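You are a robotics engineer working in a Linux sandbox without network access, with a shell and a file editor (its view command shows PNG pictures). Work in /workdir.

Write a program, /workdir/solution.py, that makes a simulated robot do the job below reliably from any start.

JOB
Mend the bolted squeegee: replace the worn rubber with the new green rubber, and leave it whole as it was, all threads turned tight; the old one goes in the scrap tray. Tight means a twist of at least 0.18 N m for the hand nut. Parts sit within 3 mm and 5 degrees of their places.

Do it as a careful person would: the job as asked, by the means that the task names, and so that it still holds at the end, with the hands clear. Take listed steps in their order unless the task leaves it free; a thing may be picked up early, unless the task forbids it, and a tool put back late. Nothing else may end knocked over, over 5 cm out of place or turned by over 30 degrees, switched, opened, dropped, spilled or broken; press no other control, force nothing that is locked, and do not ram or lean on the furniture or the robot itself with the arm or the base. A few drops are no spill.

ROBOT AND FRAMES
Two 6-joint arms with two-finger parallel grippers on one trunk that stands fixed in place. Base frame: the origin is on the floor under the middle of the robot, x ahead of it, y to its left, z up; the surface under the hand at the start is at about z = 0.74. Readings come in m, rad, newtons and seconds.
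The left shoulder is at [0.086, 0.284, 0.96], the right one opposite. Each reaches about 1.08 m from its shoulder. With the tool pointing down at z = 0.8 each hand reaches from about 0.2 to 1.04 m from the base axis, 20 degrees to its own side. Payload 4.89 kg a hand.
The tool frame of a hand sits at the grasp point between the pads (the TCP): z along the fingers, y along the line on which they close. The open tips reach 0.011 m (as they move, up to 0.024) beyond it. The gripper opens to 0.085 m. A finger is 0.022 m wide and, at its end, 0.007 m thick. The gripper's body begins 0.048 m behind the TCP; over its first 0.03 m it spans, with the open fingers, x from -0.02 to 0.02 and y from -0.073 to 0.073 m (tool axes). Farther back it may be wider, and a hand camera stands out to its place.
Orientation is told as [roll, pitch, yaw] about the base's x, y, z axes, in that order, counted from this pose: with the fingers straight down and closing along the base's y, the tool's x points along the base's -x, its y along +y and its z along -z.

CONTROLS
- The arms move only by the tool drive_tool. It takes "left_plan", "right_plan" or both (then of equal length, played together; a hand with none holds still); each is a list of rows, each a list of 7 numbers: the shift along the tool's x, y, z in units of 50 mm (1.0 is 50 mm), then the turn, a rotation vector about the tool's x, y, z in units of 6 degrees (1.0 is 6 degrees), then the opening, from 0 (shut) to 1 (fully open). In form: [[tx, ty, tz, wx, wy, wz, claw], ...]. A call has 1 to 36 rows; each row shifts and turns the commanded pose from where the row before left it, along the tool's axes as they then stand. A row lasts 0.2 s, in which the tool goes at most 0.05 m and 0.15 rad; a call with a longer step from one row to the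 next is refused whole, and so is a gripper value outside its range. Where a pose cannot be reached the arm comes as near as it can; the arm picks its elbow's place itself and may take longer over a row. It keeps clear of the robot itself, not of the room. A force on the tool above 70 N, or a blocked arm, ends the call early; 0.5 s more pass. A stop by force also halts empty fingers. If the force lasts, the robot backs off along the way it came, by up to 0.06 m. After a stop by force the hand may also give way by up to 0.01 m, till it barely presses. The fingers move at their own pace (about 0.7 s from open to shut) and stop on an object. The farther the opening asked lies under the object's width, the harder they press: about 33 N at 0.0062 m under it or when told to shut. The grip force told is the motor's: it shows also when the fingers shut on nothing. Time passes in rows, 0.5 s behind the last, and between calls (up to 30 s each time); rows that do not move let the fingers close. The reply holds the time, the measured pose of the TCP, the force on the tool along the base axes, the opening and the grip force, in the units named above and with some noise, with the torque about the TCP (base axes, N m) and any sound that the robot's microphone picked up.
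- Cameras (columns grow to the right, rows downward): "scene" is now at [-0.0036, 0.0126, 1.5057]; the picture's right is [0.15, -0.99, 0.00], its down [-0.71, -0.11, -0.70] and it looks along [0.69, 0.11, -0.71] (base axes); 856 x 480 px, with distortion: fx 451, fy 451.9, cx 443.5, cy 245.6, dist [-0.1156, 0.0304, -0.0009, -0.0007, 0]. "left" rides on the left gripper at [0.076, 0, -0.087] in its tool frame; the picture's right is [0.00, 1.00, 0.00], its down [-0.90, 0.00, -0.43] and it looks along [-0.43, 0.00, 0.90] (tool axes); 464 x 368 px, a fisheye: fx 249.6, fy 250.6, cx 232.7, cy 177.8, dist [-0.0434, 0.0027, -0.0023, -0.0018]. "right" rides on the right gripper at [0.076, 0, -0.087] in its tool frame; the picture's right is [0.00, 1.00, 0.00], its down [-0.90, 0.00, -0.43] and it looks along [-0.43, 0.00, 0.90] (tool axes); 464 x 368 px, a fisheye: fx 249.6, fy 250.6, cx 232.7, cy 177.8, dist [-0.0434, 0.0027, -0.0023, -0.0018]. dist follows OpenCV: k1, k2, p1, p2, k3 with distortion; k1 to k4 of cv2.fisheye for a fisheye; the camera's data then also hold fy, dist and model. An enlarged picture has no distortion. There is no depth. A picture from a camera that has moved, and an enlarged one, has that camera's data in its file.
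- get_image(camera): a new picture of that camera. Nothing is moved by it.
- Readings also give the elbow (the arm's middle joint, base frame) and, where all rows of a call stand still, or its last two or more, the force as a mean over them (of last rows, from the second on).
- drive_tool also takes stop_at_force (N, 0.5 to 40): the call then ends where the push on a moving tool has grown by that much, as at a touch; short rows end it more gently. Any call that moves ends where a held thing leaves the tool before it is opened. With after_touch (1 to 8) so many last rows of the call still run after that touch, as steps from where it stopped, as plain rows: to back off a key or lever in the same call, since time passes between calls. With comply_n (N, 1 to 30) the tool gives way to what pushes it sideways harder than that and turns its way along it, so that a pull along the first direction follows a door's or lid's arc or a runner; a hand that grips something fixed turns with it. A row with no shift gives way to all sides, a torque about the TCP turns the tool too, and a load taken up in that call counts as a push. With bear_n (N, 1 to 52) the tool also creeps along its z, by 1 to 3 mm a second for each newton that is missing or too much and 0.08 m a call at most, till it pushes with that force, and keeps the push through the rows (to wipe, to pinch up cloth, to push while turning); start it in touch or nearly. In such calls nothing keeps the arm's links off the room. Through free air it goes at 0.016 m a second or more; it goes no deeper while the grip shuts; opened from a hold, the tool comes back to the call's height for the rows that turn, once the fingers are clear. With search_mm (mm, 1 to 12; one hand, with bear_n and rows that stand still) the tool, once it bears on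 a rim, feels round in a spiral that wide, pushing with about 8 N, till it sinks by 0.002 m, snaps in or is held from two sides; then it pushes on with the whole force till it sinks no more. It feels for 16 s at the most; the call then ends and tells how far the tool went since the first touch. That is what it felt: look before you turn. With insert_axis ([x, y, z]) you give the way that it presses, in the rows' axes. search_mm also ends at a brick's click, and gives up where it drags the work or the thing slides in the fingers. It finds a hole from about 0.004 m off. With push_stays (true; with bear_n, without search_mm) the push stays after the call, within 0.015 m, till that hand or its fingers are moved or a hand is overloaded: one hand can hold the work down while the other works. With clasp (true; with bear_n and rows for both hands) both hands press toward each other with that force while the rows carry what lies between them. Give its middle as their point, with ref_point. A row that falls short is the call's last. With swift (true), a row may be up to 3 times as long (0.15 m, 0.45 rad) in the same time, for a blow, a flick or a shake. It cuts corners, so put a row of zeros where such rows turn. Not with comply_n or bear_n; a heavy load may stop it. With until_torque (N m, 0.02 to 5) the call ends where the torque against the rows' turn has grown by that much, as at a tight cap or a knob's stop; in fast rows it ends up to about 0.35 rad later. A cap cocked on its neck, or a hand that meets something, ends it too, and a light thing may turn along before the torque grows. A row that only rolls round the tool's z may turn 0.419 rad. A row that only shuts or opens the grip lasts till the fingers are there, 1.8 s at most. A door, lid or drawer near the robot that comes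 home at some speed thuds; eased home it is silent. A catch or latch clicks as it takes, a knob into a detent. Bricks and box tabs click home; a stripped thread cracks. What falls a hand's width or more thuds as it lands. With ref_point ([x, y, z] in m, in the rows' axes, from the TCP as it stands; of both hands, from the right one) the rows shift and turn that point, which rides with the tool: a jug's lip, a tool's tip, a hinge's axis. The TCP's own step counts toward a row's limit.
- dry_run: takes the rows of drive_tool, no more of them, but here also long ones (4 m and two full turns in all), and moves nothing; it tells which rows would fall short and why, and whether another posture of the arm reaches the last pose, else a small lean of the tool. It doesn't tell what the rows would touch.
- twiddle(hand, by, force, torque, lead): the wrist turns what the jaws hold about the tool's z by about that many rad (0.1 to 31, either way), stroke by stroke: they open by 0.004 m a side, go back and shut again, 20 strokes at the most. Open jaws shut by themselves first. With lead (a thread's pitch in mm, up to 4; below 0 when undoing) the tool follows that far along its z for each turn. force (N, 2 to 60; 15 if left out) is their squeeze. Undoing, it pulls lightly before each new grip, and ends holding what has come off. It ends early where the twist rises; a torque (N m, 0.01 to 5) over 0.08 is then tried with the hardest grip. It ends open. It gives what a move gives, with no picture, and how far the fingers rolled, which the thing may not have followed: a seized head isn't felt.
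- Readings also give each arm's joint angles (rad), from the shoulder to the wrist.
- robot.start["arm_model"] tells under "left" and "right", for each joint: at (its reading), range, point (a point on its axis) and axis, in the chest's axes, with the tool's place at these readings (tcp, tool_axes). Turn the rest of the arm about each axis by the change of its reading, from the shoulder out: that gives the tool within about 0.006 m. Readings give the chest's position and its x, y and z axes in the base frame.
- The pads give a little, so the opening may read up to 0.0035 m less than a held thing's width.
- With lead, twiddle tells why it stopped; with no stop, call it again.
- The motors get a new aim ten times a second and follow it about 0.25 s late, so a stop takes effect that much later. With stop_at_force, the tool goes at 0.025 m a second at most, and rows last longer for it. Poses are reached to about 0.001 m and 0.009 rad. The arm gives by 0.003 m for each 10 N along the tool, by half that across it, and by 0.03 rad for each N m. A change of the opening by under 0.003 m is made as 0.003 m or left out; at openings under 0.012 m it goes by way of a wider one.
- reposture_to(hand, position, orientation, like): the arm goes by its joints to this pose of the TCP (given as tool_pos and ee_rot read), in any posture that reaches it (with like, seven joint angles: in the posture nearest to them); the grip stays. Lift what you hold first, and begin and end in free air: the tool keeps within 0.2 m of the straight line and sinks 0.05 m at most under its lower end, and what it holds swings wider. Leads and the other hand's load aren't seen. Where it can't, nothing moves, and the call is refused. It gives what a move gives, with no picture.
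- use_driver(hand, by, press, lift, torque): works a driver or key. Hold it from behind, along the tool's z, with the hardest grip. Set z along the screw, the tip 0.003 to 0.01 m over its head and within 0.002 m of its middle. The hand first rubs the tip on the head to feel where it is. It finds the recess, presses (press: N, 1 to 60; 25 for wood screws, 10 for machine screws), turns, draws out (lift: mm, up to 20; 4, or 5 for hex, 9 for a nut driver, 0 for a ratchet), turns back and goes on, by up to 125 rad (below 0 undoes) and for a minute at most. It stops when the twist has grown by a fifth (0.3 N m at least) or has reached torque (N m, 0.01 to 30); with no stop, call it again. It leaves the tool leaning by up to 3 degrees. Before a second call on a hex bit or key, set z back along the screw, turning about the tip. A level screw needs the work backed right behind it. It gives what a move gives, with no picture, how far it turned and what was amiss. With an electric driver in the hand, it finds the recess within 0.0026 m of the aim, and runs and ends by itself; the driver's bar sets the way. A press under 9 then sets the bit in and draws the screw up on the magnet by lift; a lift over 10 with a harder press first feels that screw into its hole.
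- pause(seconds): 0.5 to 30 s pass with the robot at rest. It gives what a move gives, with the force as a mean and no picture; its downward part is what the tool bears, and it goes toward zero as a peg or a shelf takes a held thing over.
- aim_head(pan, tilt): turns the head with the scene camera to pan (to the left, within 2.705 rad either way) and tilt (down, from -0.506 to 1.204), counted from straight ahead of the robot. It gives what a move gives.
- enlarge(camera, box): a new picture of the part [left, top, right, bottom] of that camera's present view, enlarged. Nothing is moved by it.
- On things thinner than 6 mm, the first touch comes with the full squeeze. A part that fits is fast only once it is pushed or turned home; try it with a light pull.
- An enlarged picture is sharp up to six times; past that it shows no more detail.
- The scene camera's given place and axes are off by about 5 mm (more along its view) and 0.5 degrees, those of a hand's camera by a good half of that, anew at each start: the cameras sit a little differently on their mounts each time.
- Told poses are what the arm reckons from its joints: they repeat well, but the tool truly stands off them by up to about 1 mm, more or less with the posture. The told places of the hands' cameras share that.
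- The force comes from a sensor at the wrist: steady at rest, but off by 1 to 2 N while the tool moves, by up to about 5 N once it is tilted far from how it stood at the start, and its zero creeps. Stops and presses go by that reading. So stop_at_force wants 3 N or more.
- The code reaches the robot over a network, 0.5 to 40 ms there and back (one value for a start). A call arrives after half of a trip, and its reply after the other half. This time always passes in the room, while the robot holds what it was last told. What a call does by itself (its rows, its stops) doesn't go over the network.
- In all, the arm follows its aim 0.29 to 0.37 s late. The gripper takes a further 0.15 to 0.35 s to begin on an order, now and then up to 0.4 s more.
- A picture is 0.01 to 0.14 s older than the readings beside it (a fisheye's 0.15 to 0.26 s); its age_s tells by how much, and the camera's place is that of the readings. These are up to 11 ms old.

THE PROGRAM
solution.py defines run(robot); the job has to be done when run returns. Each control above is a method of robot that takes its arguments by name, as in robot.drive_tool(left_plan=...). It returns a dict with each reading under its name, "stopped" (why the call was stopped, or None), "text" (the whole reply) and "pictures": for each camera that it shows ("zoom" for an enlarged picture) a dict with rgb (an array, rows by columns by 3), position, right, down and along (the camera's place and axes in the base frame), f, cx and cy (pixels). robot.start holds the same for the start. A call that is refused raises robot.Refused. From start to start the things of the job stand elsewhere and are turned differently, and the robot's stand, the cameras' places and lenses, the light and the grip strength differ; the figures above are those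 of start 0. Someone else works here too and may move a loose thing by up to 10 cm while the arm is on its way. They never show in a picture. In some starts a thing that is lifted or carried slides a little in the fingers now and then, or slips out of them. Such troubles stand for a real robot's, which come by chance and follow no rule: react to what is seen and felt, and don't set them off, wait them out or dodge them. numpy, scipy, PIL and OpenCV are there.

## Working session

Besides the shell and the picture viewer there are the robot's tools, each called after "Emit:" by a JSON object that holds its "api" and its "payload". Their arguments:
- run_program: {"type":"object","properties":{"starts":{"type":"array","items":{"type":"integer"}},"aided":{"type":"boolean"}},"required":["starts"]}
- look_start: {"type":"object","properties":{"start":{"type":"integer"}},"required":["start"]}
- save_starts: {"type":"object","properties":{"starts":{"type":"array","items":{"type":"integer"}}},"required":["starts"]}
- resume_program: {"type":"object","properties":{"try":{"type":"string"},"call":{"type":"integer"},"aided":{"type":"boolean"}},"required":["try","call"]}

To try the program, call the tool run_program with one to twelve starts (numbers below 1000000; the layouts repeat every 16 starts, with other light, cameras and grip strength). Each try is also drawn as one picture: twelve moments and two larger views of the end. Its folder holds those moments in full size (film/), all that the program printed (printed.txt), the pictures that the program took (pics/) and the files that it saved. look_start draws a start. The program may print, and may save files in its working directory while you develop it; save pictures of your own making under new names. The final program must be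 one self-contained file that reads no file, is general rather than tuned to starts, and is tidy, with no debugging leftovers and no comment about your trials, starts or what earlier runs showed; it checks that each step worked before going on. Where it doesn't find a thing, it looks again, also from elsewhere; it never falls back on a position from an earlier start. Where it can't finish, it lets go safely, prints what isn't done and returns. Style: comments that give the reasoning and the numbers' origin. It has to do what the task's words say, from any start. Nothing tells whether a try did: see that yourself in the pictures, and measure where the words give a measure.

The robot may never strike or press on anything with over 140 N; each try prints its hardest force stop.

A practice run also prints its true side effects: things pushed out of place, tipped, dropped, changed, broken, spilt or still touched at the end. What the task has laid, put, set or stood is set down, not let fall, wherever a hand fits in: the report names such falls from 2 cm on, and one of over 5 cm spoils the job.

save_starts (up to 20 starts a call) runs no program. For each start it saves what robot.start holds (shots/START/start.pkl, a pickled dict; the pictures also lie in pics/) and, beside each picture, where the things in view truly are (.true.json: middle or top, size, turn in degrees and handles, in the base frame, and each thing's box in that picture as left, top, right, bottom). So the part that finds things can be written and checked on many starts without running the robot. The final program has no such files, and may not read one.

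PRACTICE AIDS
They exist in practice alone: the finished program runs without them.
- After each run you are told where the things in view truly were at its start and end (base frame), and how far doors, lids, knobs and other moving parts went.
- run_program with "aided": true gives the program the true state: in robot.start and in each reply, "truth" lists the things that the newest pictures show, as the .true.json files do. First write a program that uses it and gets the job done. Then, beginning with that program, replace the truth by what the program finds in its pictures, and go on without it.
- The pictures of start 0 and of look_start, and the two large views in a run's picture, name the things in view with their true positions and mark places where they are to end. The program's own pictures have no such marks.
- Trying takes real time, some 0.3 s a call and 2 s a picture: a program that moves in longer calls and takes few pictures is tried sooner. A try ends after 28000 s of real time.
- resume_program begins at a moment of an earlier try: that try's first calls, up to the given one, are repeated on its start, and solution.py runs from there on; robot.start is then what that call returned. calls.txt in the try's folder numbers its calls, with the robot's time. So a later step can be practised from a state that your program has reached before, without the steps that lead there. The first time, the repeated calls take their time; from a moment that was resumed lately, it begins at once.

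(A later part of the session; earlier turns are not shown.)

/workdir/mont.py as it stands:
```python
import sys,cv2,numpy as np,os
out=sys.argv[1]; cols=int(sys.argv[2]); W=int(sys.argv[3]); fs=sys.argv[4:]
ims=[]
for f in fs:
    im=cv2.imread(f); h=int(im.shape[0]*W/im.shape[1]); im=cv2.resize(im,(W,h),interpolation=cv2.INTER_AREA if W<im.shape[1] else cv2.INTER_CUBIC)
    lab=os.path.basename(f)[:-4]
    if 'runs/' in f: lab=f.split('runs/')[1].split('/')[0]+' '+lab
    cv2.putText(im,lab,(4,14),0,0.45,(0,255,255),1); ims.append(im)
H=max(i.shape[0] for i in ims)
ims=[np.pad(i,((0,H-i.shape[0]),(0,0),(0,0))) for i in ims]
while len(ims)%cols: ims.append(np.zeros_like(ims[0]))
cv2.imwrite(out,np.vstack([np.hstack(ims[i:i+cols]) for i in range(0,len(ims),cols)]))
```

Emit:
{"api": "run_program", "payload": {"starts": [1,2,5,12]}}

```text
start 1: the program ran to its end; ended at 697 s after 377 calls; force stops 0; side effects: none; picture: runs/017_start1/film.png
truly, at the start (base frame, m): squeegee handle middle [0.904, 0.218, 0.758], turned -98.0 degrees; green rubber middle [0.911, 0.569, 0.765], turned -123.0 degrees; clamp bar middle [0.876, 0.222, 0.76], turned -98.0 degrees; hand nut middle [0.886, 0.297, 0.773], turned -98.0 degrees; hand nut middle [0.876, 0.222, 0.773], turned -98.0 degrees; hand nut middle [0.866, 0.148, 0.773], turned -98.0 degrees; worn rubber middle [0.865, 0.224, 0.751], turned -98.0 degrees; scrap tray top [0.97, -0.127, 0.744], turned -90.0 degrees; spares board middle [0.911, 0.569, 0.75], turned -123.0 degrees; scrap tray middle [0.97, -0.127, 0.755], turned -90.0 degrees
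truly, at the end (base frame, m): squeegee handle middle [0.906, 0.219, 0.758], turned -97.0 degrees; green rubber middle [0.867, 0.225, 0.751], turned -97.0 degrees; clamp bar middle [0.878, 0.223, 0.76], turned -97.0 degrees; hand nut middle [0.778, 0.311, 0.748], turned 65.0 degrees; hand nut middle [0.77, 0.222, 0.748], turned 63.0 degrees; hand nut middle [0.83, 0.051, 0.748], turned 66.0 degrees; worn rubber middle [0.974, -0.127, 0.748], turned 90.0 degrees; scrap tray top [0.97, -0.127, 0.744], turned -90.0 degrees; folded teal t-shirt middle [0.755, -0.529, 0.792], turned -90.0 degrees; folded teal t-shirt middle [0.762, -0.523, 0.771], turned -89.0 degrees; folded teal t-shirt middle [0.754, -0.531, 0.75], turned -91.0 degrees
.1  740.02] yaw -97.57 tilt 0.0
  fit66 green rubber n1 share 1.00  [867.35 223.63 746.53] yaw -97.67 tilt 0.5
  off seat 1.5542517484642635
== put on the clamp bar 619.0
  fit67 clamp bar n2 share 1.00  [701.54 460.9  739.94] yaw -90.30 tilt 0.6
  fit68 clamp bar n1 share 1.00 NOEND [701.36 460.32 786.14] yaw -90.19 tilt 2.4 held [-0.03  0.04 24.83] change [ 0.29 -0.05 -0.37] [-0.04 -2.38 -0.08]
  fit69 squeegee n1 share 1.00  [877.74 222.19 740.02] yaw -97.61 tilt 0.0
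  fit70 clamp bar n1 share 0.97 NOEND [877.51 222.61 787.78] yaw -97.42 tilt 0.5 held [-0.07 -0.02 24.83] change [-0.04  0.05 -0.01] [-0.11  0.24 -0.06]
  miss [[-0.38, -0.54, -0.29], [-0.38, -0.28, -0.24], [-0.38, -0.02, -0.19]]
  fit71 squeegee n1 share 1.00  [877.99 221.95 740.02] yaw -97.66 tilt 0.0
  fit72 clamp bar n1 share 0.97 NOEND [878.31 221.46 787.99] yaw -97.91 tilt 0.2 held [-0.08  0.   24.89] change [-0.02 -0.02 -0.05] [-0.13 -0.07 -0.  ]
  miss [[0.44, 0.7, 0.01], [0.44, 0.38, -0.02], [0.44, 0.06, -0.05]]
  fit73 squeegee n1 share 1.00  [877.76 222.12 740.02] yaw -97.53 tilt 0.0
  fit74 clamp bar n1 share 0.94 NOEND [877.66 222.22 788.65] yaw -97.66 tilt 0.3 held [-0.04 -0.05 24.77] change [0.05 0.05 0.12] [-0.13 -0.14 -0.05]
  miss [[-0.09, 0.06, 0.24], [-0.09, -0.11, 0.64], [-0.09, -0.28, 1.03]]
  sunk 5.562738465469397 [ 0.5 -0.3 -1.3] None
  seated 21.562738465469412 [0.1 0.  0.7] stopped in row 10 (left hand): the force on the tool changed by as much as was asked; the commanded pose now lies on the row's line, as far along as the tool got
  fit75 squeegee n1 share 1.00  [877.94 222.3  740.02] yaw -97.76 tilt 0.0
  fit76 clamp bar n1 share 1.00  [877.71 221.89 754.26] yaw -97.70 tilt 2.0
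  off seat 1.8273715368443717
== put on and tighten hand nut 1 664.3
  fit77 hand nut 1 n1 share 0.03  [785.09 309.64 740.02] yaw -98.04 tilt 0.0
  fit78 hand nut 1 n1 share 0.43  [785.2  310.   740.02] yaw -169.46 tilt 0.0
Looking for the hand nut 1.
  fit79 hand nut 1 n1 share 0.43  [784.85 309.43 740.02] yaw -170.07 tilt 0.0
  fit80 hand nut 1 n1 share 0.43  [784.83 309.44 740.02] yaw -170.06 tilt 0.0
Looking for the hand nut 1.
  fit81 hand nut 1 n1 share 0.43  [785.31 309.72 740.02] yaw -168.53 tilt 0.0
  fit82 hand nut 1 n1 share 0.43  [785.33 309.78 740.02] yaw -168.60 tilt 0.0
Looking for the hand nut 1.
Stopped: the left hand cannot reach [1.29 0.37 0.8 ].
Not done: put on and tighten hand nut 1; put on and tighten hand nut 2; put on and tighten hand nut 3; take the hands away.

start 2: the program ran to its end; ended at 677 s after 385 calls; force stops 0; side effects: none; picture: runs/017_start2/film.png
truly, at the start (base frame, m): squeegee handle middle [0.828, 0.097, 0.758], turned -140.0 degrees; green rubber middle [0.984, 0.442, 0.765], turned -103.0 degrees; clamp bar middle [0.809, 0.119, 0.76], turned -140.0 degrees; hand nut middle [0.867, 0.167, 0.773], turned -140.0 degrees; hand nut middle [0.809, 0.119, 0.773], turned -140.0 degrees; hand nut middle [0.752, 0.07, 0.773], turned -140.0 degrees; worn rubber middle [0.802, 0.127, 0.751], turned -140.0 degrees; scrap tray top [0.912, -0.209, 0.744], turned -93.0 degrees; scrap tray middle [0.912, -0.209, 0.755], turned -93.0 degrees
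truly, at the end (base frame, m): squeegee handle middle [0.828, 0.099, 0.758], turned -140.0 degrees; green rubber middle [0.803, 0.13, 0.751], turned -139.0 degrees; clamp bar middle [0.81, 0.12, 0.76], turned -139.0 degrees; hand nut middle [0.79, 0.25, 0.748], turned 25.0 degrees; hand nut middle [0.71, 0.179, 0.748], turned 24.0 degrees; hand nut middle [0.65, 0.01, 0.748], turned 24.0 degrees; worn rubber middle [0.909, -0.209, 0.748], turned 87.0 degrees; scrap tray top [0.913, -0.209, 0.744], turned -93.0 degrees; folded teal t-shirt middle [0.755, -0.629, 0.792], turned -90.0 degrees; folded teal t-shirt middle [0.762, -0.623, 0.771], turned -89.0 degrees; folded teal t-shirt middle [0.754, -0.631, 0.75], turned -91.0 degrees
785.67] yaw -90.05 tilt 0.1 held [ 0.32  0.14 24.5 ] change [ 0.77 -0.11  0.24] [-0.01 -0.13 -0.11]
  fit74 squeegee n1 share 1.00  [809.34 121.73 740.32] yaw -139.47 tilt 0.0
  fit75 clamp bar n1 share 0.81 NOEND [808.38 122.85 787.57] yaw -139.46 tilt 0.3 held [ 0.3   0.12 24.69] change [-0.02  0.02 -0.18] [-0.1   0.11 -0.04]
  miss [[0.01, -1.49, -0.33], [0.01, -1.48, -0.74], [0.0, -1.46, -1.15]]
  fit76 squeegee n1 share 1.00  [809.   121.91 740.32] yaw -139.42 tilt 0.0
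  fit77 clamp bar n1 share 0.81 NOEND [809.02 121.49 787.98] yaw -139.42 tilt 0.4 held [ 0.32  0.12 24.65] change [ 0.02 -0.    0.04] [-0.08 -0.01  0.03]
  miss [[0.26, 0.33, -0.26], [0.26, 0.33, -0.34], [0.26, 0.34, -0.41]]
  fit78 squeegee n1 share 1.00  [809.3  121.89 740.32] yaw -139.48 tilt 0.0
  fit79 clamp bar n1 share 0.82 NOEND [809.3  122.35 788.76] yaw -139.42 tilt 0.4 held [ 0.34  0.15 24.54] change [ 0.02 -0.03  0.1 ] [-0.   -0.12  0.01]
  miss [[-0.3, -0.43, 0.13], [-0.3, -0.35, 0.44], [-0.3, -0.27, 0.75]]
  fit80 squeegee n1 share 1.00  [809.15 121.64 740.32] yaw -139.51 tilt 0.0
  fit81 clamp bar n1 share 0.80 NOEND [809.08 121.48 787.94] yaw -139.44 tilt 0.3 held [ 0.31  0.13 24.59] change [-0.02  0.01 -0.05] [ 0.02  0.07 -0.03]
  miss [[0.16, -0.02, -0.06], [0.16, 0.07, -0.38], [0.16, 0.16, -0.69]]
  sunk 7.376035129122882 [ 0.1  0.3 -1.3] None
  seated 21.176035129122916 [0. 0. 0.] stopped in row 10 (left hand): the force on the tool changed by as much as was asked; the commanded pose now lies on the row's line, as far along as the tool got
  fit82 squeegee n1 share 1.00  [809.38 121.79 740.32] yaw -139.43 tilt 0.0
  fit83 clamp bar n1 share 0.95  [809.65 121.18 754.63] yaw -139.57 tilt 1.5
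  off seat 1.675353609798515
== put on and tighten hand nut 1 646.2
  fit84 hand nut 1 n1 share 0.37  [791.02 249.69 740.32] yaw -138.26 tilt 0.0
  fit85 hand nut 1 n1 share 0.40  [790.88 249.73 740.32] yaw 150.16 tilt 0.0
Looking for the hand nut 1.
  fit86 hand nut 1 n1 share 0.33  [792.44 250.1  740.32] yaw 173.38 tilt 0.0
  fit87 hand nut 1 n1 share 0.33  [792.52 250.09 740.32] yaw 173.61 tilt 0.0
Looking for the hand nut 1.
  fit88 hand nut 1 n1 share 0.37  [793.53 250.44 740.32] yaw -177.90 tilt 0.0
  fit89 hand nut 1 n1 share 0.30  [792.82 250.7  740.32] yaw -173.30 tilt 0.0
Looking for the hand nut 1.
Stopped: the left hand cannot reach [1.3 0.1 0.8].
Not done: put on and tighten hand nut 1; put on and tighten hand nut 2; put on and tighten hand nut 3; take the hands away.

start 5: the program ran to its end; ended at 682 s after 371 calls; force stops 0; side effects: none; picture: runs/017_start5/film.png
truly, at the start (base frame, m): squeegee handle middle [0.697, 0.201, 0.758], turned -136.0 degrees; green rubber middle [0.834, 0.498, 0.765], turned -76.0 degrees; clamp bar middle [0.677, 0.222, 0.76], turned -136.0 degrees; hand nut middle [0.731, 0.274, 0.773], turned -136.0 degrees; hand nut middle [0.677, 0.222, 0.773], turned -136.0 degrees; hand nut middle [0.623, 0.17, 0.773], turned -136.0 degrees; worn rubber middle [0.669, 0.23, 0.751], turned -136.0 degrees; scrap tray top [0.835, -0.116, 0.744], turned -88.0 degrees; scrap tray middle [0.835, -0.116, 0.755], turned -88.0 degrees
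truly, at the end (base frame, m): squeegee handle middle [0.695, 0.2, 0.758], turned -136.0 degrees; green rubber middle [0.668, 0.227, 0.751], turned -136.0 degrees; clamp bar middle [0.676, 0.221, 0.76], turned -135.0 degrees; hand nut middle [0.651, 0.359, 0.748], turned 30.0 degrees; hand nut middle [0.58, 0.289, 0.748], turned 28.0 degrees; hand nut middle [0.56, 0.07, 0.748], turned 16.0 degrees; worn rubber middle [0.835, -0.119, 0.748], turned 91.0 degrees; scrap tray top [0.835, -0.116, 0.744], turned -88.0 degrees; folded teal t-shirt middle [0.655, -0.529, 0.792], turned -90.0 degrees; folded teal t-shirt middle [0.662, -0.523, 0.771], turned -89.0 degrees; folded teal t-shirt middle [0.654, -0.531, 0.75], turned -91.0 degrees; spares board middle [0.834, 0.498, 0.75], turned -76.0 degrees
-0.04] [-0.03  0.03 -0.01]
  miss [[-0.7, -0.25, 0.1], [-0.7, -0.06, -0.01], [-0.7, 0.13, -0.11]]
  fit66 squeegee n1 share 1.00  [675.64 221.32 739.52] yaw -135.24 tilt 0.0
  fit67 clamp bar n1 share 0.80 NOEND [675.05 220.59 787.14] yaw -135.07 tilt 0.2 held [-0.41 -0.09 25.02] change [-0.01  0.01  0.03] [ 0.   -0.03 -0.02]
  miss [[0.93, -0.12, -0.3], [0.93, 0.11, -0.37], [0.93, 0.33, -0.45]]
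  fit68 squeegee n1 share 1.00  [675.54 221.25 739.52] yaw -135.19 tilt 0.0
  fit69 clamp bar n1 share 0.78 NOEND [676.15 221.34 787.6 ] yaw -135.56 tilt 0.5 held [-0.39 -0.09 25.  ] change [0.02 0.   0.02] [-0.01 -0.03  0.02]
  miss [[-0.5, 0.85, 0.16], [-0.5, 0.37, 0.08], [-0.5, -0.11, 0.01]]
  fit70 squeegee n1 share 1.00  [675.43 221.19 739.52] yaw -135.24 tilt 0.0
  fit71 clamp bar n1 share 0.80 NOEND [674.8  221.47 787.81] yaw -135.05 tilt 0.3 held [-0.39 -0.06 25.03] change [-0.   -0.04 -0.03] [-0.02  0.02  0.01]
  miss [[0.25, -0.89, 0.33], [0.25, -0.64, 0.29], [0.25, -0.39, 0.26]]
  fit72 squeegee n1 share 1.00  [675.52 221.08 739.52] yaw -135.18 tilt 0.0
  fit73 clamp bar n1 share 0.77 NOEND [676.12 221.45 787.33] yaw -135.08 tilt 0.3 held [-0.39 -0.06 25.01] change [0.   0.01 0.02] [-0.    0.   -0.01]
  miss [[-0.68, 0.02, -0.14], [-0.68, 0.15, -0.19], [-0.68, 0.29, -0.23]]
  sunk 7.785415054840761 [ 0.1  0.2 -1.6] None
  seated 21.485415054840693 [0.  0.3 1.2] stopped in row 10 (left hand): the force on the tool changed by as much as was asked; the commanded pose now lies on the row's line, as far along as the tool got
  fit74 squeegee n1 share 1.00  [675.48 221.34 739.52] yaw -135.21 tilt 0.0
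  fit75 clamp bar n1 share 1.00  [675.84 221.29 753.95] yaw -135.09 tilt 0.3
  off seat 1.0732786994556456
== put on and tighten hand nut 1 651.0
  fit76 hand nut 1 n1 share 0.33  [657.77 358.06 739.52] yaw -132.04 tilt 0.0
  fit77 hand nut 1 n1 share 0.33  [654.81 359.56 739.52] yaw -170.80 tilt 0.0
Looking for the hand nut 1.
  fit78 hand nut 1 n1 share 0.40  [653.89 359.73 739.52] yaw -166.05 tilt 0.0
  fit79 hand nut 1 n1 share 0.40  [653.83 359.73 739.52] yaw -166.00 tilt 0.0
Looking for the hand nut 1.
  fit80 hand nut 1 n1 share 0.40  [654.51 359.79 739.52] yaw -168.91 tilt 0.0
  fit81 hand nut 1 n1 share 0.43  [654.28 359.78 739.52] yaw -168.42 tilt 0.0
Looking for the hand nut 1.
Stopped: the left hand cannot reach [1.19 0.22 0.8 ].
Not done: put on and tighten hand nut 1; put on and tighten hand nut 2; put on and tighten hand nut 3; take the hands away.

start 12: the program ran to its end; ended at 969 s after 610 calls; force stops 0; side effects: none; picture: runs/017_start12/film.png
truly, at the start (base frame, m): squeegee handle middle [0.842, 0.129, 0.758], turned -38.0 degrees; green rubber middle [0.891, 0.414, 0.765], turned -103.0 degrees; clamp bar middle [0.825, 0.106, 0.76], turned -38.0 degrees; hand nut middle [0.765, 0.152, 0.773], turned -38.0 degrees; hand nut middle [0.825, 0.106, 0.773], turned -38.0 degrees; hand nut middle [0.884, 0.06, 0.773], turned -38.0 degrees; worn rubber middle [0.818, 0.097, 0.751], turned -38.0 degrees; scrap tray top [0.9, -0.208, 0.744], turned -96.0 degrees; scrap tray middle [0.9, -0.208, 0.755], turned -96.0 degrees; spares board middle [0.891, 0.414, 0.75], turned -103.0 degrees
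truly, at the end (base frame, m): squeegee handle middle [0.842, 0.13, 0.758], turned -37.0 degrees; green rubber middle [0.819, 0.098, 0.751], turned -37.0 degrees; clamp bar middle [0.826, 0.107, 0.76], turned -37.0 degrees; hand nut middle [0.69, 0.069, 0.748], turned 126.0 degrees; hand nut middle [0.769, 0.01, 0.748], turned 127.0 degrees; hand nut middle [0.773, -0.075, 0.748], turned 127.0 degrees; worn rubber middle [0.9, -0.209, 0.748], turned 85.0 degrees; scrap tray top [0.901, -0.208, 0.744], turned -96.0 degrees; folded teal t-shirt middle [0.655, -0.629, 0.792], turned -90.0 degrees; folded teal t-shirt middle [0.662, -0.623, 0.771], turned -89.0 degrees; folded teal t-shirt middle [0.654, -0.631, 0.75], turned -91.0 degrees
.9464207268657985 [-0.5 -0.2 -1.4] None
  seated 30.646420726865742 [-0.1  0.  -1. ] stopped in row 14 (left hand): the force on the tool changed by as much as was asked; the commanded pose now lies on the row's line, as far along as the tool got
  fit184 squeegee n1 share 1.00  [825.95 107.27 740.42] yaw -36.58 tilt 0.0
  fit185 green rubber n1 share 1.00  [819.62  98.51 746.93] yaw -36.71 tilt 0.9
  off seat 1.314868050281788
== put on the clamp bar 895.4
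  fit186 clamp bar n2 share 0.99  [688.53 348.68 740.25] yaw -89.77 tilt 0.1
  fit187 clamp bar n1 share 1.00 NOEND [687.56 348.56 790.1 ] yaw -89.78 tilt 2.0 held [ 0.27  0.29 26.02] change [-0.05  0.26  1.52] [-0.09 -2.04 -0.08]
  fit188 squeegee n1 share 1.00  [825.94 107.3  740.42] yaw -36.65 tilt 0.0
  fit189 clamp bar n1 share 0.92 NOEND [824.94 106.94 787.3 ] yaw -36.57 tilt 2.4 held [ 0.61  0.22 27.24] change [-0.39 -0.08 -1.2 ] [-0.07  2.19  0.08]
  miss [[-0.52, -0.99, 2.03], [-0.58, -0.89, -1.12], [-0.65, -0.78, -4.27]]
  fit190 squeegee n1 share 1.00  [826.14 107.29 740.42] yaw -36.59 tilt 0.0
  fit191 clamp bar n1 share 0.95 NOEND [825.89 107.29 788.44] yaw -36.60 tilt 0.4 held [ 0.62  0.2  27.18] change [-0.01 -0.01  0.06] [-0.01  0.02 -0.02]
  miss [[-0.2, -0.14, 0.55], [-0.2, -0.15, 0.02], [-0.21, -0.16, -0.51]]
  sunk 5.781234123571566 [-0.3  0.  -1.8] None
  seated 20.881234123571566 [-0.6  0.  -0.2] stopped in row 10 (left hand): the force on the tool changed by as much as was asked; the commanded pose now lies on the row's line, as far along as the tool got
  fit192 squeegee n1 share 1.00  [825.51 107.23 740.42] yaw -36.67 tilt 0.0
  fit193 clamp bar n1 share 1.00  [825.85 106.97 755.2 ] yaw -36.65 tilt 0.4
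  off seat 0.5692186879662553
== put on and tighten hand nut 1 937.5
  fit194 hand nut 1 n1 share 0.30  [696.81  66.47 740.42] yaw -40.02 tilt 0.0
  fit195 hand nut 1 n1 share 0.33  [694.53  67.81 740.42] yaw 9.28 tilt 0.0
Looking for the hand nut 1.
  fit196 hand nut 1 n1 share 0.33  [694.8   67.89 740.42] yaw 8.93 tilt 0.0
  fit197 hand nut 1 n1 share 0.33  [694.8   67.88 740.42] yaw 8.95 tilt 0.0
Looking for the hand nut 1.
  fit198 hand nut 1 n1 share 0.37  [694.18  68.13 740.42] yaw 10.38 tilt 0.0
  fit199 hand nut 1 n1 share 0.33  [693.85  68.24 740.42] yaw 13.32 tilt 0.0
Looking for the hand nut 1.
Stopped: the left hand cannot reach [1.25 0.21 0.8 ].
Not done: put on and tighten hand nut 1; put on and tighten hand nut 2; put on and tighten hand nut 3; take the hands away.
```

```bash
cd /workdir && sed -n 268,282p src/e_job.py; cat runs/017_start1/printed.txt | cut -c1-200 | head -150; python3 mont.py /tmp/m.jpg 2 700 runs/017_start1/fit078.jpg runs/017_start1/fit080.jpg runs/017_start2/fit085.jpg runs/017_start12/fit195.jpg
```

```text
        self.hold(hand, part)
        # Slowly and straight up, so that it comes off the studs without catching.
        hand.move(shifted(hand.aim, (self.clear + hand.overhang(hand.aim) - hand.aim[2, 3]) * UP), 3 * MM, rest=2)
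        self.check_grasp(hand, hand.look())

    def hold(self, hand, part):
        """Note that the fingers have shut on a part, which centres it between them."""
        middle = inv(hand.pose) @ part.pose @ pose_of(part.size / 2 * UP)
        middle[1, 3] = 0
        if not part.is_nut:
            middle[:3, :3] = turn(-math.atan(middle[1, 0] / middle[0, 0]) * UP) @ middle[:3, :3]
        hand.load, hand.grasp = part, middle @ pose_of(-part.size / 2 * UP)
        if part in self.stack:
            self.stack.remove(part)

== look round 0.0
table 0.7400166691169264 [ 0.1 -0.3  1.2]
  fit1 squeegee n1 share 1.00  [871.23 218.78 740.02] yaw -98.22 tilt 0.0
  fit2 squeegee n8 share 0.99  [876.58 221.82 740.02] yaw -98.28 tilt 0.0
mount [ 76.33  -0.2  -86.97] [-3.33  2.91  1.98] [-0.39 -0.03 -0.03]
== take off hand nut 1 53.4
  fit3 squeegee n1 share 0.97  [876.89 221.56 740.02] yaw -98.23 tilt 0.0
  fit4 squeegee n1 share 0.93  [877.22 221.97 740.02] yaw -98.14 tilt 0.0
  regrip [-0.6  0.6  0.5] -98.1 [-0.03 -0.26  0.17]
  turn -1.2 [-4.6  3.  10.1] [0.06, 0.12, -0.02] 
  fit5 squeegee n1 share 0.97  [877.01 222.05 740.02] yaw -98.03 tilt 0.0
  regrip [-0.3  0.7  0.1] -98.0 [ 0.23 -0.12 -0.15]
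  fit6 squeegee n1 share 0.97  [877.51 222.42 740.02] yaw -98.13 tilt 0.0
  regrip [-0.5  0.8  0. ] -98.1 [-0.05 -0.08  0.02]
  fit7 squeegee n1 share 0.97  [877.56 222.14 740.02] yaw -98.17 tilt 0.0
  regrip [ 0.   0.8 -1.2] -98.2 [ 0.21 -0.33  0.07]
  fit8 squeegee n1 share 0.97  [878.06 222.58 740.02] yaw -98.36 tilt 0.0
  regrip [ 0.3  0.7 -0.9] -98.4 [ 0.28 -0.25 -0.02]
  fit9 squeegee n1 share 0.97  [878.21 223.22 740.02] yaw -98.49 tilt 0.0
  regrip [ 0.8  0.7 -0.1] -98.5 [ 0.27 -0.3  -0.13]
  fit10 squeegee n1 share 0.99  [878.02 223.2  740.02] yaw -98.50 tilt 0.0
  regrip [ 0.4  0.4 -0.8] -98.5 [ 0.38  0.05 -0.05]
  pull 6.462025015369559 [-0.41 -0.01 -0.16]
== take off hand nut 2 153.3
  fit11 squeegee n1 share 0.97  [878.43 222.56 740.02] yaw -98.55 tilt 0.0
  fit12 squeegee n1 share 0.98  [878.19 222.29 740.02] yaw -98.51 tilt 0.0
  regrip [-1.1 -0.7  1.1] -98.5 [ 0.41 -0.19 -0.2 ]
  turn -1.19 [-2.7  2.3  8. ] [0.23, 0.13, -0.04] 
  fit13 squeegee n1 share 0.99  [877.97 222.7  740.02] yaw -98.71 tilt 0.0
  regrip [-0.4  0.  -0.6] -98.7 [ 0.1  -0.28 -0.03]
  fit14 squeegee n1 share 0.99  [878.05 222.62 740.02] yaw -98.62 tilt 0.0
  regrip [-0.3  0.  -1.1] -98.6 [ 0.27 -0.14 -0.03]
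  fit15 squeegee n1 share 0.99  [878.27 222.35 740.02] yaw -98.04 tilt 0.0
  regrip [-0.3  0.  -1.7] -98.0 [ 0.31 -0.33 -0.03]
  fit16 squeegee n1 share 0.99  [878.16 222.14 740.02] yaw -97.89 tilt 0.0
  regrip [ 0.3 -0.3 -0.5] -97.9 [ 0.3  -0.25 -0.21]
  fit17 squeegee n1 share 1.00  [878.35 222.23 740.02] yaw -97.98 tilt 0.0
  regrip [ 0.1  0.  -1.3] -98.0 [ 0.14 -0.12 -0.06]
  fit18 squeegee n1 share 0.98  [878.5  221.96 740.02] yaw -97.94 tilt 0.0
  regrip [ 0.4 -0.1 -0.4] -97.9 [ 0.23 -0.23 -0.29]
  pull 6.460327185114168 [ 0.01  0.04 -0.43]
== take off hand nut 3 253.0
  fit19 squeegee n1 share 0.98  [878.82 222.03 740.02] yaw -97.84 tilt 0.0
  fit20 squeegee n1 share 0.94  [878.77 222.   740.02] yaw -97.82 tilt 0.0
  regrip [-0.3  0.4  0.6] -97.8 [ 0.14 -0.1   0.2 ]
  turn -1.19 [-3.1  3.1  8.9] [0.07, 0.08, -0.02] 
  fit21 squeegee n1 share 0.94  [879.03 222.11 740.02] yaw -97.69 tilt 0.0
  regrip [-0.   0.5  0.6] -97.7 [ 0.17  0.03 -0.26]
  fit22 squeegee n1 share 0.94  [879.02 221.7  740.02] yaw -97.57 tilt 0.0
  regrip [ 0.   0.3 -0.2] -97.6 [ 0.13 -0.14 -0.12]
  fit23 squeegee n1 share 0.95  [879.15 221.6  740.02] yaw -97.47 tilt 0.0
  regrip [ 0.4 -0.3 -0.7] -97.5 [ 0.24 -0.39  0.  ]
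  fit24 squeegee n1 share 0.96  [879.2  221.83 740.02] yaw -97.49 tilt 0.0
  regrip [ 0.5  0.3 -0.9] -97.5 [ 0.13 -0.28 -0.35]
  fit25 squeegee n1 share 0.97  [879.17 221.82 740.02] yaw -97.43 tilt 0.0
  regrip [ 0.5 -0.2 -2. ] -97.4 [ 0.28 -0.14 -0.29]
  fit26 squeegee n1 share 0.97  [879.47 221.4  740.02] yaw -97.28 tilt 0.0
  regrip [ 0.6  0.1 -0.6] -97.3 [ 0.07 -0.21 -0.21]
  pull 6.460672689156799 [-0.18  0.07 -0.23]
== take off the clamp bar 359.4
  fit27 squeegee n1 share 1.00  [878.78 221.81 740.02] yaw -97.54 tilt 0.0
  fit28 clamp bar n1 share 1.00 NOEND [879.11 221.26 785.56] yaw -97.45 tilt 0.1 held [ 0.6  -0.03 25.33] change [0.42 0.   0.06] [-0.06 -0.03  0.1 ]
== put the worn rubber in the scrap tray 386.7
  fit29 squeegee n1 share 1.00  [878.73 221.68 740.02] yaw -97.41 tilt 0.0
  fit30 worn rubber n1 share 0.84 NOEND [867.49 223.15 786.04] yaw -97.56 tilt 1.3 held [ 0.15  0.69 22.64] change [ 0.26 -0.69  0.24] [-1.28  0.13 -0.43]
  fit31 worn rubber n1 share 0.93  [731.67  17.95 740.02] yaw -89.83 tilt 0.0
  fit32 worn rubber n8 share 0.89  [731.8   20.28 740.02] yaw -89.82 tilt 0.0
mount [ 76.3   -0.06 -86.59] [0.09 1.04 2.34] [0.02 0.17 0.1 ]
  fit33 worn rubber n2 share 0.90  [732.04  20.4  739.67] yaw -89.81 tilt 1.0
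  fit34 worn rubber n1 share 0.92 NOEND [731.6   20.32 786.71] yaw -90.27 tilt 0.9 held [ 1.15  0.69 20.83] change [ 0.79 -0.7   1.  ] [-0.84 -0.21 -0.01]
  fit35 scrap tray n1 share 0.55  [ 969.97 -127.12  740.02] yaw 89.82 tilt 0.0
Looking for the scrap tray.
  fit36 scrap tray n1 share 0.50  [ 969.66 -127.13  740.02] yaw 89.82 tilt 0.0
Looking for the scrap tray.
  fit37 scrap tray n1 share 0.67  [ 969.9  -127.74  740.02] yaw 89.38 tilt 0.0
== put on the green rubber 424.5
  fit38 green rubber n2 share 1.00  [911.89 568.15 760.64] yaw 57.23 tilt 0.2
  fit39 green rubber n2 share 0.98  [911.73 568.25 760.43] yaw -122.81 tilt 0.2
  fit40 green rubber n1 share 1.00 NOEND [910.12 568.59 784.74] yaw -122.68 tilt 1.7 held [ 0.37  0.23 23.93] change [ 0.71 -0.2  -1.36] [ 0.16  1.79 -0.03]
  fit41 squeegee n1 share 1.00  [878.68 221.46 740.02] yaw -97.39 tilt 0.0
  fit42 green rubber n1 share 1.00 NOEND [868.18 222.82 785.84] yaw -97.16 tilt 2.0 held [ 0.46  0.12 26.35] change [ 0.16  0.13 -2.42] [ 0.61 -1.68 -0.05]
  miss [[0.04, 0.11, -4.49], [0.0, 0.41, -2.18], [-0.03, 0.71, 0.14]]
  fit43 squeegee n1 share 1.00  [878.6  221.69 740.02] yaw -97.39 tilt 0.0
  fit44 green rubber n1 share 1.00 NOEND [867.98 223.69 789.5 ] yaw -97.68 tilt 1.8 held [ 0.3  -0.01 24.43] change [-0.15  0.14  1.92] [ 0.52  1.72 -0.06]
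  miss [[-0.58, 0.58, 3.77], [-0.62, 0.21, 1.48], [-0.65, -0.16, -0.81]]
  fit45 squeegee n1 share 1.00  [878.55 221.92 740.02] yaw -97.53 tilt 0.0
  fit46 green rubber n1 share 0.97 NOEND [866.46 223.31 788.29] yaw -97.06 tilt 0.6 held [ 0.31  0.17 24.18] change [-0.   -0.18  0.26] [ 0.68 -0.15  0.12]
  miss [[0.2, -1.78, 0.07], [0.2, -1.17, 0.27], [0.2, -0.56, 0.47]]
  fit47 squeegee n1 share 1.00  [878.55 221.8  740.02] yaw -97.35 tilt 0.0
  fit48 green rubber n1 share 1.00 NOEND [868.23 223.55 788.36] yaw -97.61 tilt 1.0 held [ 0.25  0.08 24.05] change [-0.06  0.1   0.12] [ 0.75 -0.18 -0.04]
  miss [[-0.42, 0.88, -0.26], [-0.42, 0.54, 0.34], [-0.42, 0.2, 0.95]]
  fit49 squeegee n1 share 1.00  [878.77 221.92 740.02] yaw -97.55 tilt 0.0
  fit50 green rubber n1 share 0.95 NOEND [868.45 222.67 788.59] yaw -97.70 tilt 1.6 held [ 0.28 -0.2  23.16] change [0.01 0.31 0.88] [ 1.49 -0.92 -0.07]
  miss [[0.62, 0.86, -0.13], [0.62, 0.67, 0.57], [0.61, 0.48, 1.27]]
  fit51 squeegee n1 share 1.00  [878.58 221.87 740.02] yaw -97.45 tilt 0.0
  fit52 green rubber n1 share 0.98 NOEND [867.64 223.4  787.99] yaw -97.17 tilt 1.4 held [ 0.31 -0.45 23.43] change [ 0.04  0.24 -0.28] [ 1.64 -0.01  0.04]
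  miss [[-0.1, -0.43, -0.04], [-0.1, -0.05, -0.02], [-0.1, 0.32, -0.0]]
  fit53 squeegee n1 share 1.00  [878.73 222.08 740.02] yaw -97.50 tilt 0.0
  fit54 green rubber n1 share 0.98 NOEND [868.27 223.66 787.67] yaw -97.68 tilt 1.2 held [ 0.33 -0.55 23.53] change [ 0.02  0.09 -0.11] [ 0.8   0.01 -0.03]
  miss [[-0.19, 0.65, -0.73], [-0.2, 0.42, -0.35], [-0.2, 0.19, 0.03]]
  sunk 1.5500455975149263 [ 0.2  0.1 -0.6] stopped in row 12 (left hand): the force on the tool changed by as much as was asked; the commanded pose now lies on the row's line, as far along as the tool
  fit55 squeegee n1 share 1.00  [878.54 222.21 740.02] yaw -97.62 tilt 0.0
  fit56 green rubber n1 share 0.98 NOEND [867.91 224.23 788.  ] yaw -97.66 tilt 0.5 held [ 0.34 -0.56 23.57] change [ 0.01  0.01 -0.04] [ 0.36 -0.06  0.01]
  miss [[-0.59, 0.24, -0.2], [-0.59, 0.19, -0.02], [-0.59, 0.15, 0.17]]
  fit57 squeegee n1 share 1.00  [878.43 221.86 740.02] yaw -97.59 tilt 0.0
  fit58 green rubber n1 share 1.00 NOEND [867.97 223.23 787.59] yaw -97.68 tilt 0.2 held [ 0.32 -0.54 23.65] change [-0.02 -0.03 -0.07] [ 0.15  0.05 -0.01]
  miss [[0.02, 0.56, -0.12], [0.02, 0.44, -0.43], [0.02, 0.33, -0.73]]
  fit59 squeegee n1 share 1.00  [878.16 221.77 740.02] yaw -97.50 tilt 0.0
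  fit60 green rubber n1 share 1.00 NOEND [866.81 223.13 788.19] yaw -97.25 tilt 0.3 held [ 0.29 -0.54 23.74] change [-0.04 -0.01 -0.09] [ 0.23  0.05 -0.08]
  miss [[0.13, -0.75, 0.52], [0.13, -0.42, 0.17], [0.13, -0.09, -0.18]]
  fit61 squeegee n1 share 1.00  [878.5  222.02 740.02] yaw -97.59 tilt 0.0
  fit62 green rubber n1 share 1.00 NOEND [867.87 223.16 788.58] yaw -97.67 tilt 0.5 held [ 0.4  -0.59 23.53] change [0.11 0.08 0.21] [-0.06 -0.12  0.07]
  miss [[0.27, 0.42, -0.04], [0.27, 0.31, 0.56], [0.26, 0.21, 1.16]]
  fit63 squeegee n1 share 1.00  [878.34 222.09 740.02] yaw -97.64 tilt 0.0
  fit64 green rubber n1 share 1.00 NOEND [867.44 223.28 787.69] yaw -97.69 tilt 0.3 held [ 0.36 -0.56 23.63] change [-0.04 -0.04 -0.1 ] [ 0.05  0.05 -0.01]
  miss [[0.27, 0.09, -0.06], [0.27, 0.03, -0.32], [0.27, -0.03, -0.58]]
  sunk 6.32182954969418 [ 0.2 -0.1 -0.5] None
  seated 28.22182954969421 [ 0.6 -0.3  1. ] stopped in row 14 (left hand): the force on the tool changed by as much as was asked; the commanded pose now lies on the row's line, as far along as the too
  fit65 squeegee n1 share 1.00  [877.88 222.1  740.02] yaw -97.57 tilt 0.0
  fit66 green rubber n1 share 1.00  [867.35 223.63 746.53] yaw -97.67 tilt 0.5
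  off seat 1.5542517484642635
== put on the clamp bar 619.0
  fit67 clamp bar n2 share 1.00  [701.54 460.9  739.94] yaw -90.30 tilt 0.6
  fit68 clamp bar n1 share 1.00 NOEND [701.36 460.32 786.14] yaw -90.19 tilt 2.4 held [-0.03  0.04 24.83] change [ 0.29 -0.05 -0.37] [-0.04 -2.38 -0.08]
  fit69 squeegee n1 share 1.00  [877.74 222.19 740.02] yaw -97.61 tilt 0.0
  fit70 clamp bar n1 share 0.97 NOEND [877.51 222.61 787.78] yaw -97.42 tilt 0.5 held [-0.07 -0.02 24.83] change [-0.04  0.05 -0.01] [-0.11  0.24 -0.06]
  miss [[-0.38, -0.54, -0.29], [-0.38, -0.28, -0.24], [-0.38, -0.02, -0.19]]
  fit71 squeegee n1 share 1.00  [877.99 221.95 740.02] yaw -97.66 tilt 0.0
  fit72 clamp bar n1 share 0.97 NOEND [878.31 221.46 787.99] yaw -97.91 tilt 0.2 held [-0.08  0.   24.89] change [-0.02 -0.02 -0.05] [-0.13 -0.07 -0.  ]
  miss [[0.44, 0.7, 0.01], [0.44, 0.38, -0.02], [0.44, 0.06, -0.05]]
  fit73 squeegee n1 share 1.00  [877.76 222.12 740.02] yaw -97.53 tilt 0.0
  fit74 clamp bar n1 share 0.94 NOEND [877.66 222.22 788.65] yaw -97.66 tilt 0.3 held [-0.04 -0.05 24.77] change [0.05 0.05 0.12] [-0.13 -0.14 -0.05]
  miss [[-0.09, 0.06, 0.24], [-0.09, -0.11, 0.64], [-0.09, -0.28, 1.03]]
  sunk 5.562738465469397 [ 0.5 -0.3 -1.3] None
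  seated 21.562738465469412 [0.1 0.  0.7] stopped in row 10 (left hand): the force on the tool changed by as much as was asked; the commanded pose now lies on the row's line, as far along as the tool 
  fit75 squeegee n1 share 1.00  [877.94 222.3  740.02] yaw -97.76 tilt 0.0
  fit76 clamp bar n1 share 1.00  [877.71 221.89 754.26] yaw -97.70 tilt 2.0
  off seat 1.8273715368443717
== put on and tighten hand nut 1 664.3
  fit77 hand nut 1 n1 share 0.03  [785.09 309.64 740.02] yaw -98.04 tilt 0.0
  fit78 hand nut 1 n1 share 0.43  [785.2  310.   740.02] yaw -169.46 tilt 0.0
Looking for the hand nut 1.
  fit79 hand nut 1 n1 share 0.43  [784.85 309.43 740.02] yaw -170.07 tilt 0.0
  fit80 hand nut 1 n1 share 0.43  [784.83 309.44 740.02] yaw -170.06 tilt 0.0
Looking for the hand nut 1.
  fit81 hand nut 1 n1 share 0.43  [785.31 309.72 740.02] yaw -168.53 tilt 0.0
  fit82 hand nut 1 n1 share 0.43  [785.33 309.78 740.02] yaw -168.60 tilt 0.0
Looking for the hand nut 1.
Stopped: the left hand cannot reach [1.29 0.37 0.8 ].
Not done: put on and tighten hand nut 1; put on and tighten hand nut 2; put on and tighten hand nut 3; take the hands away.
```

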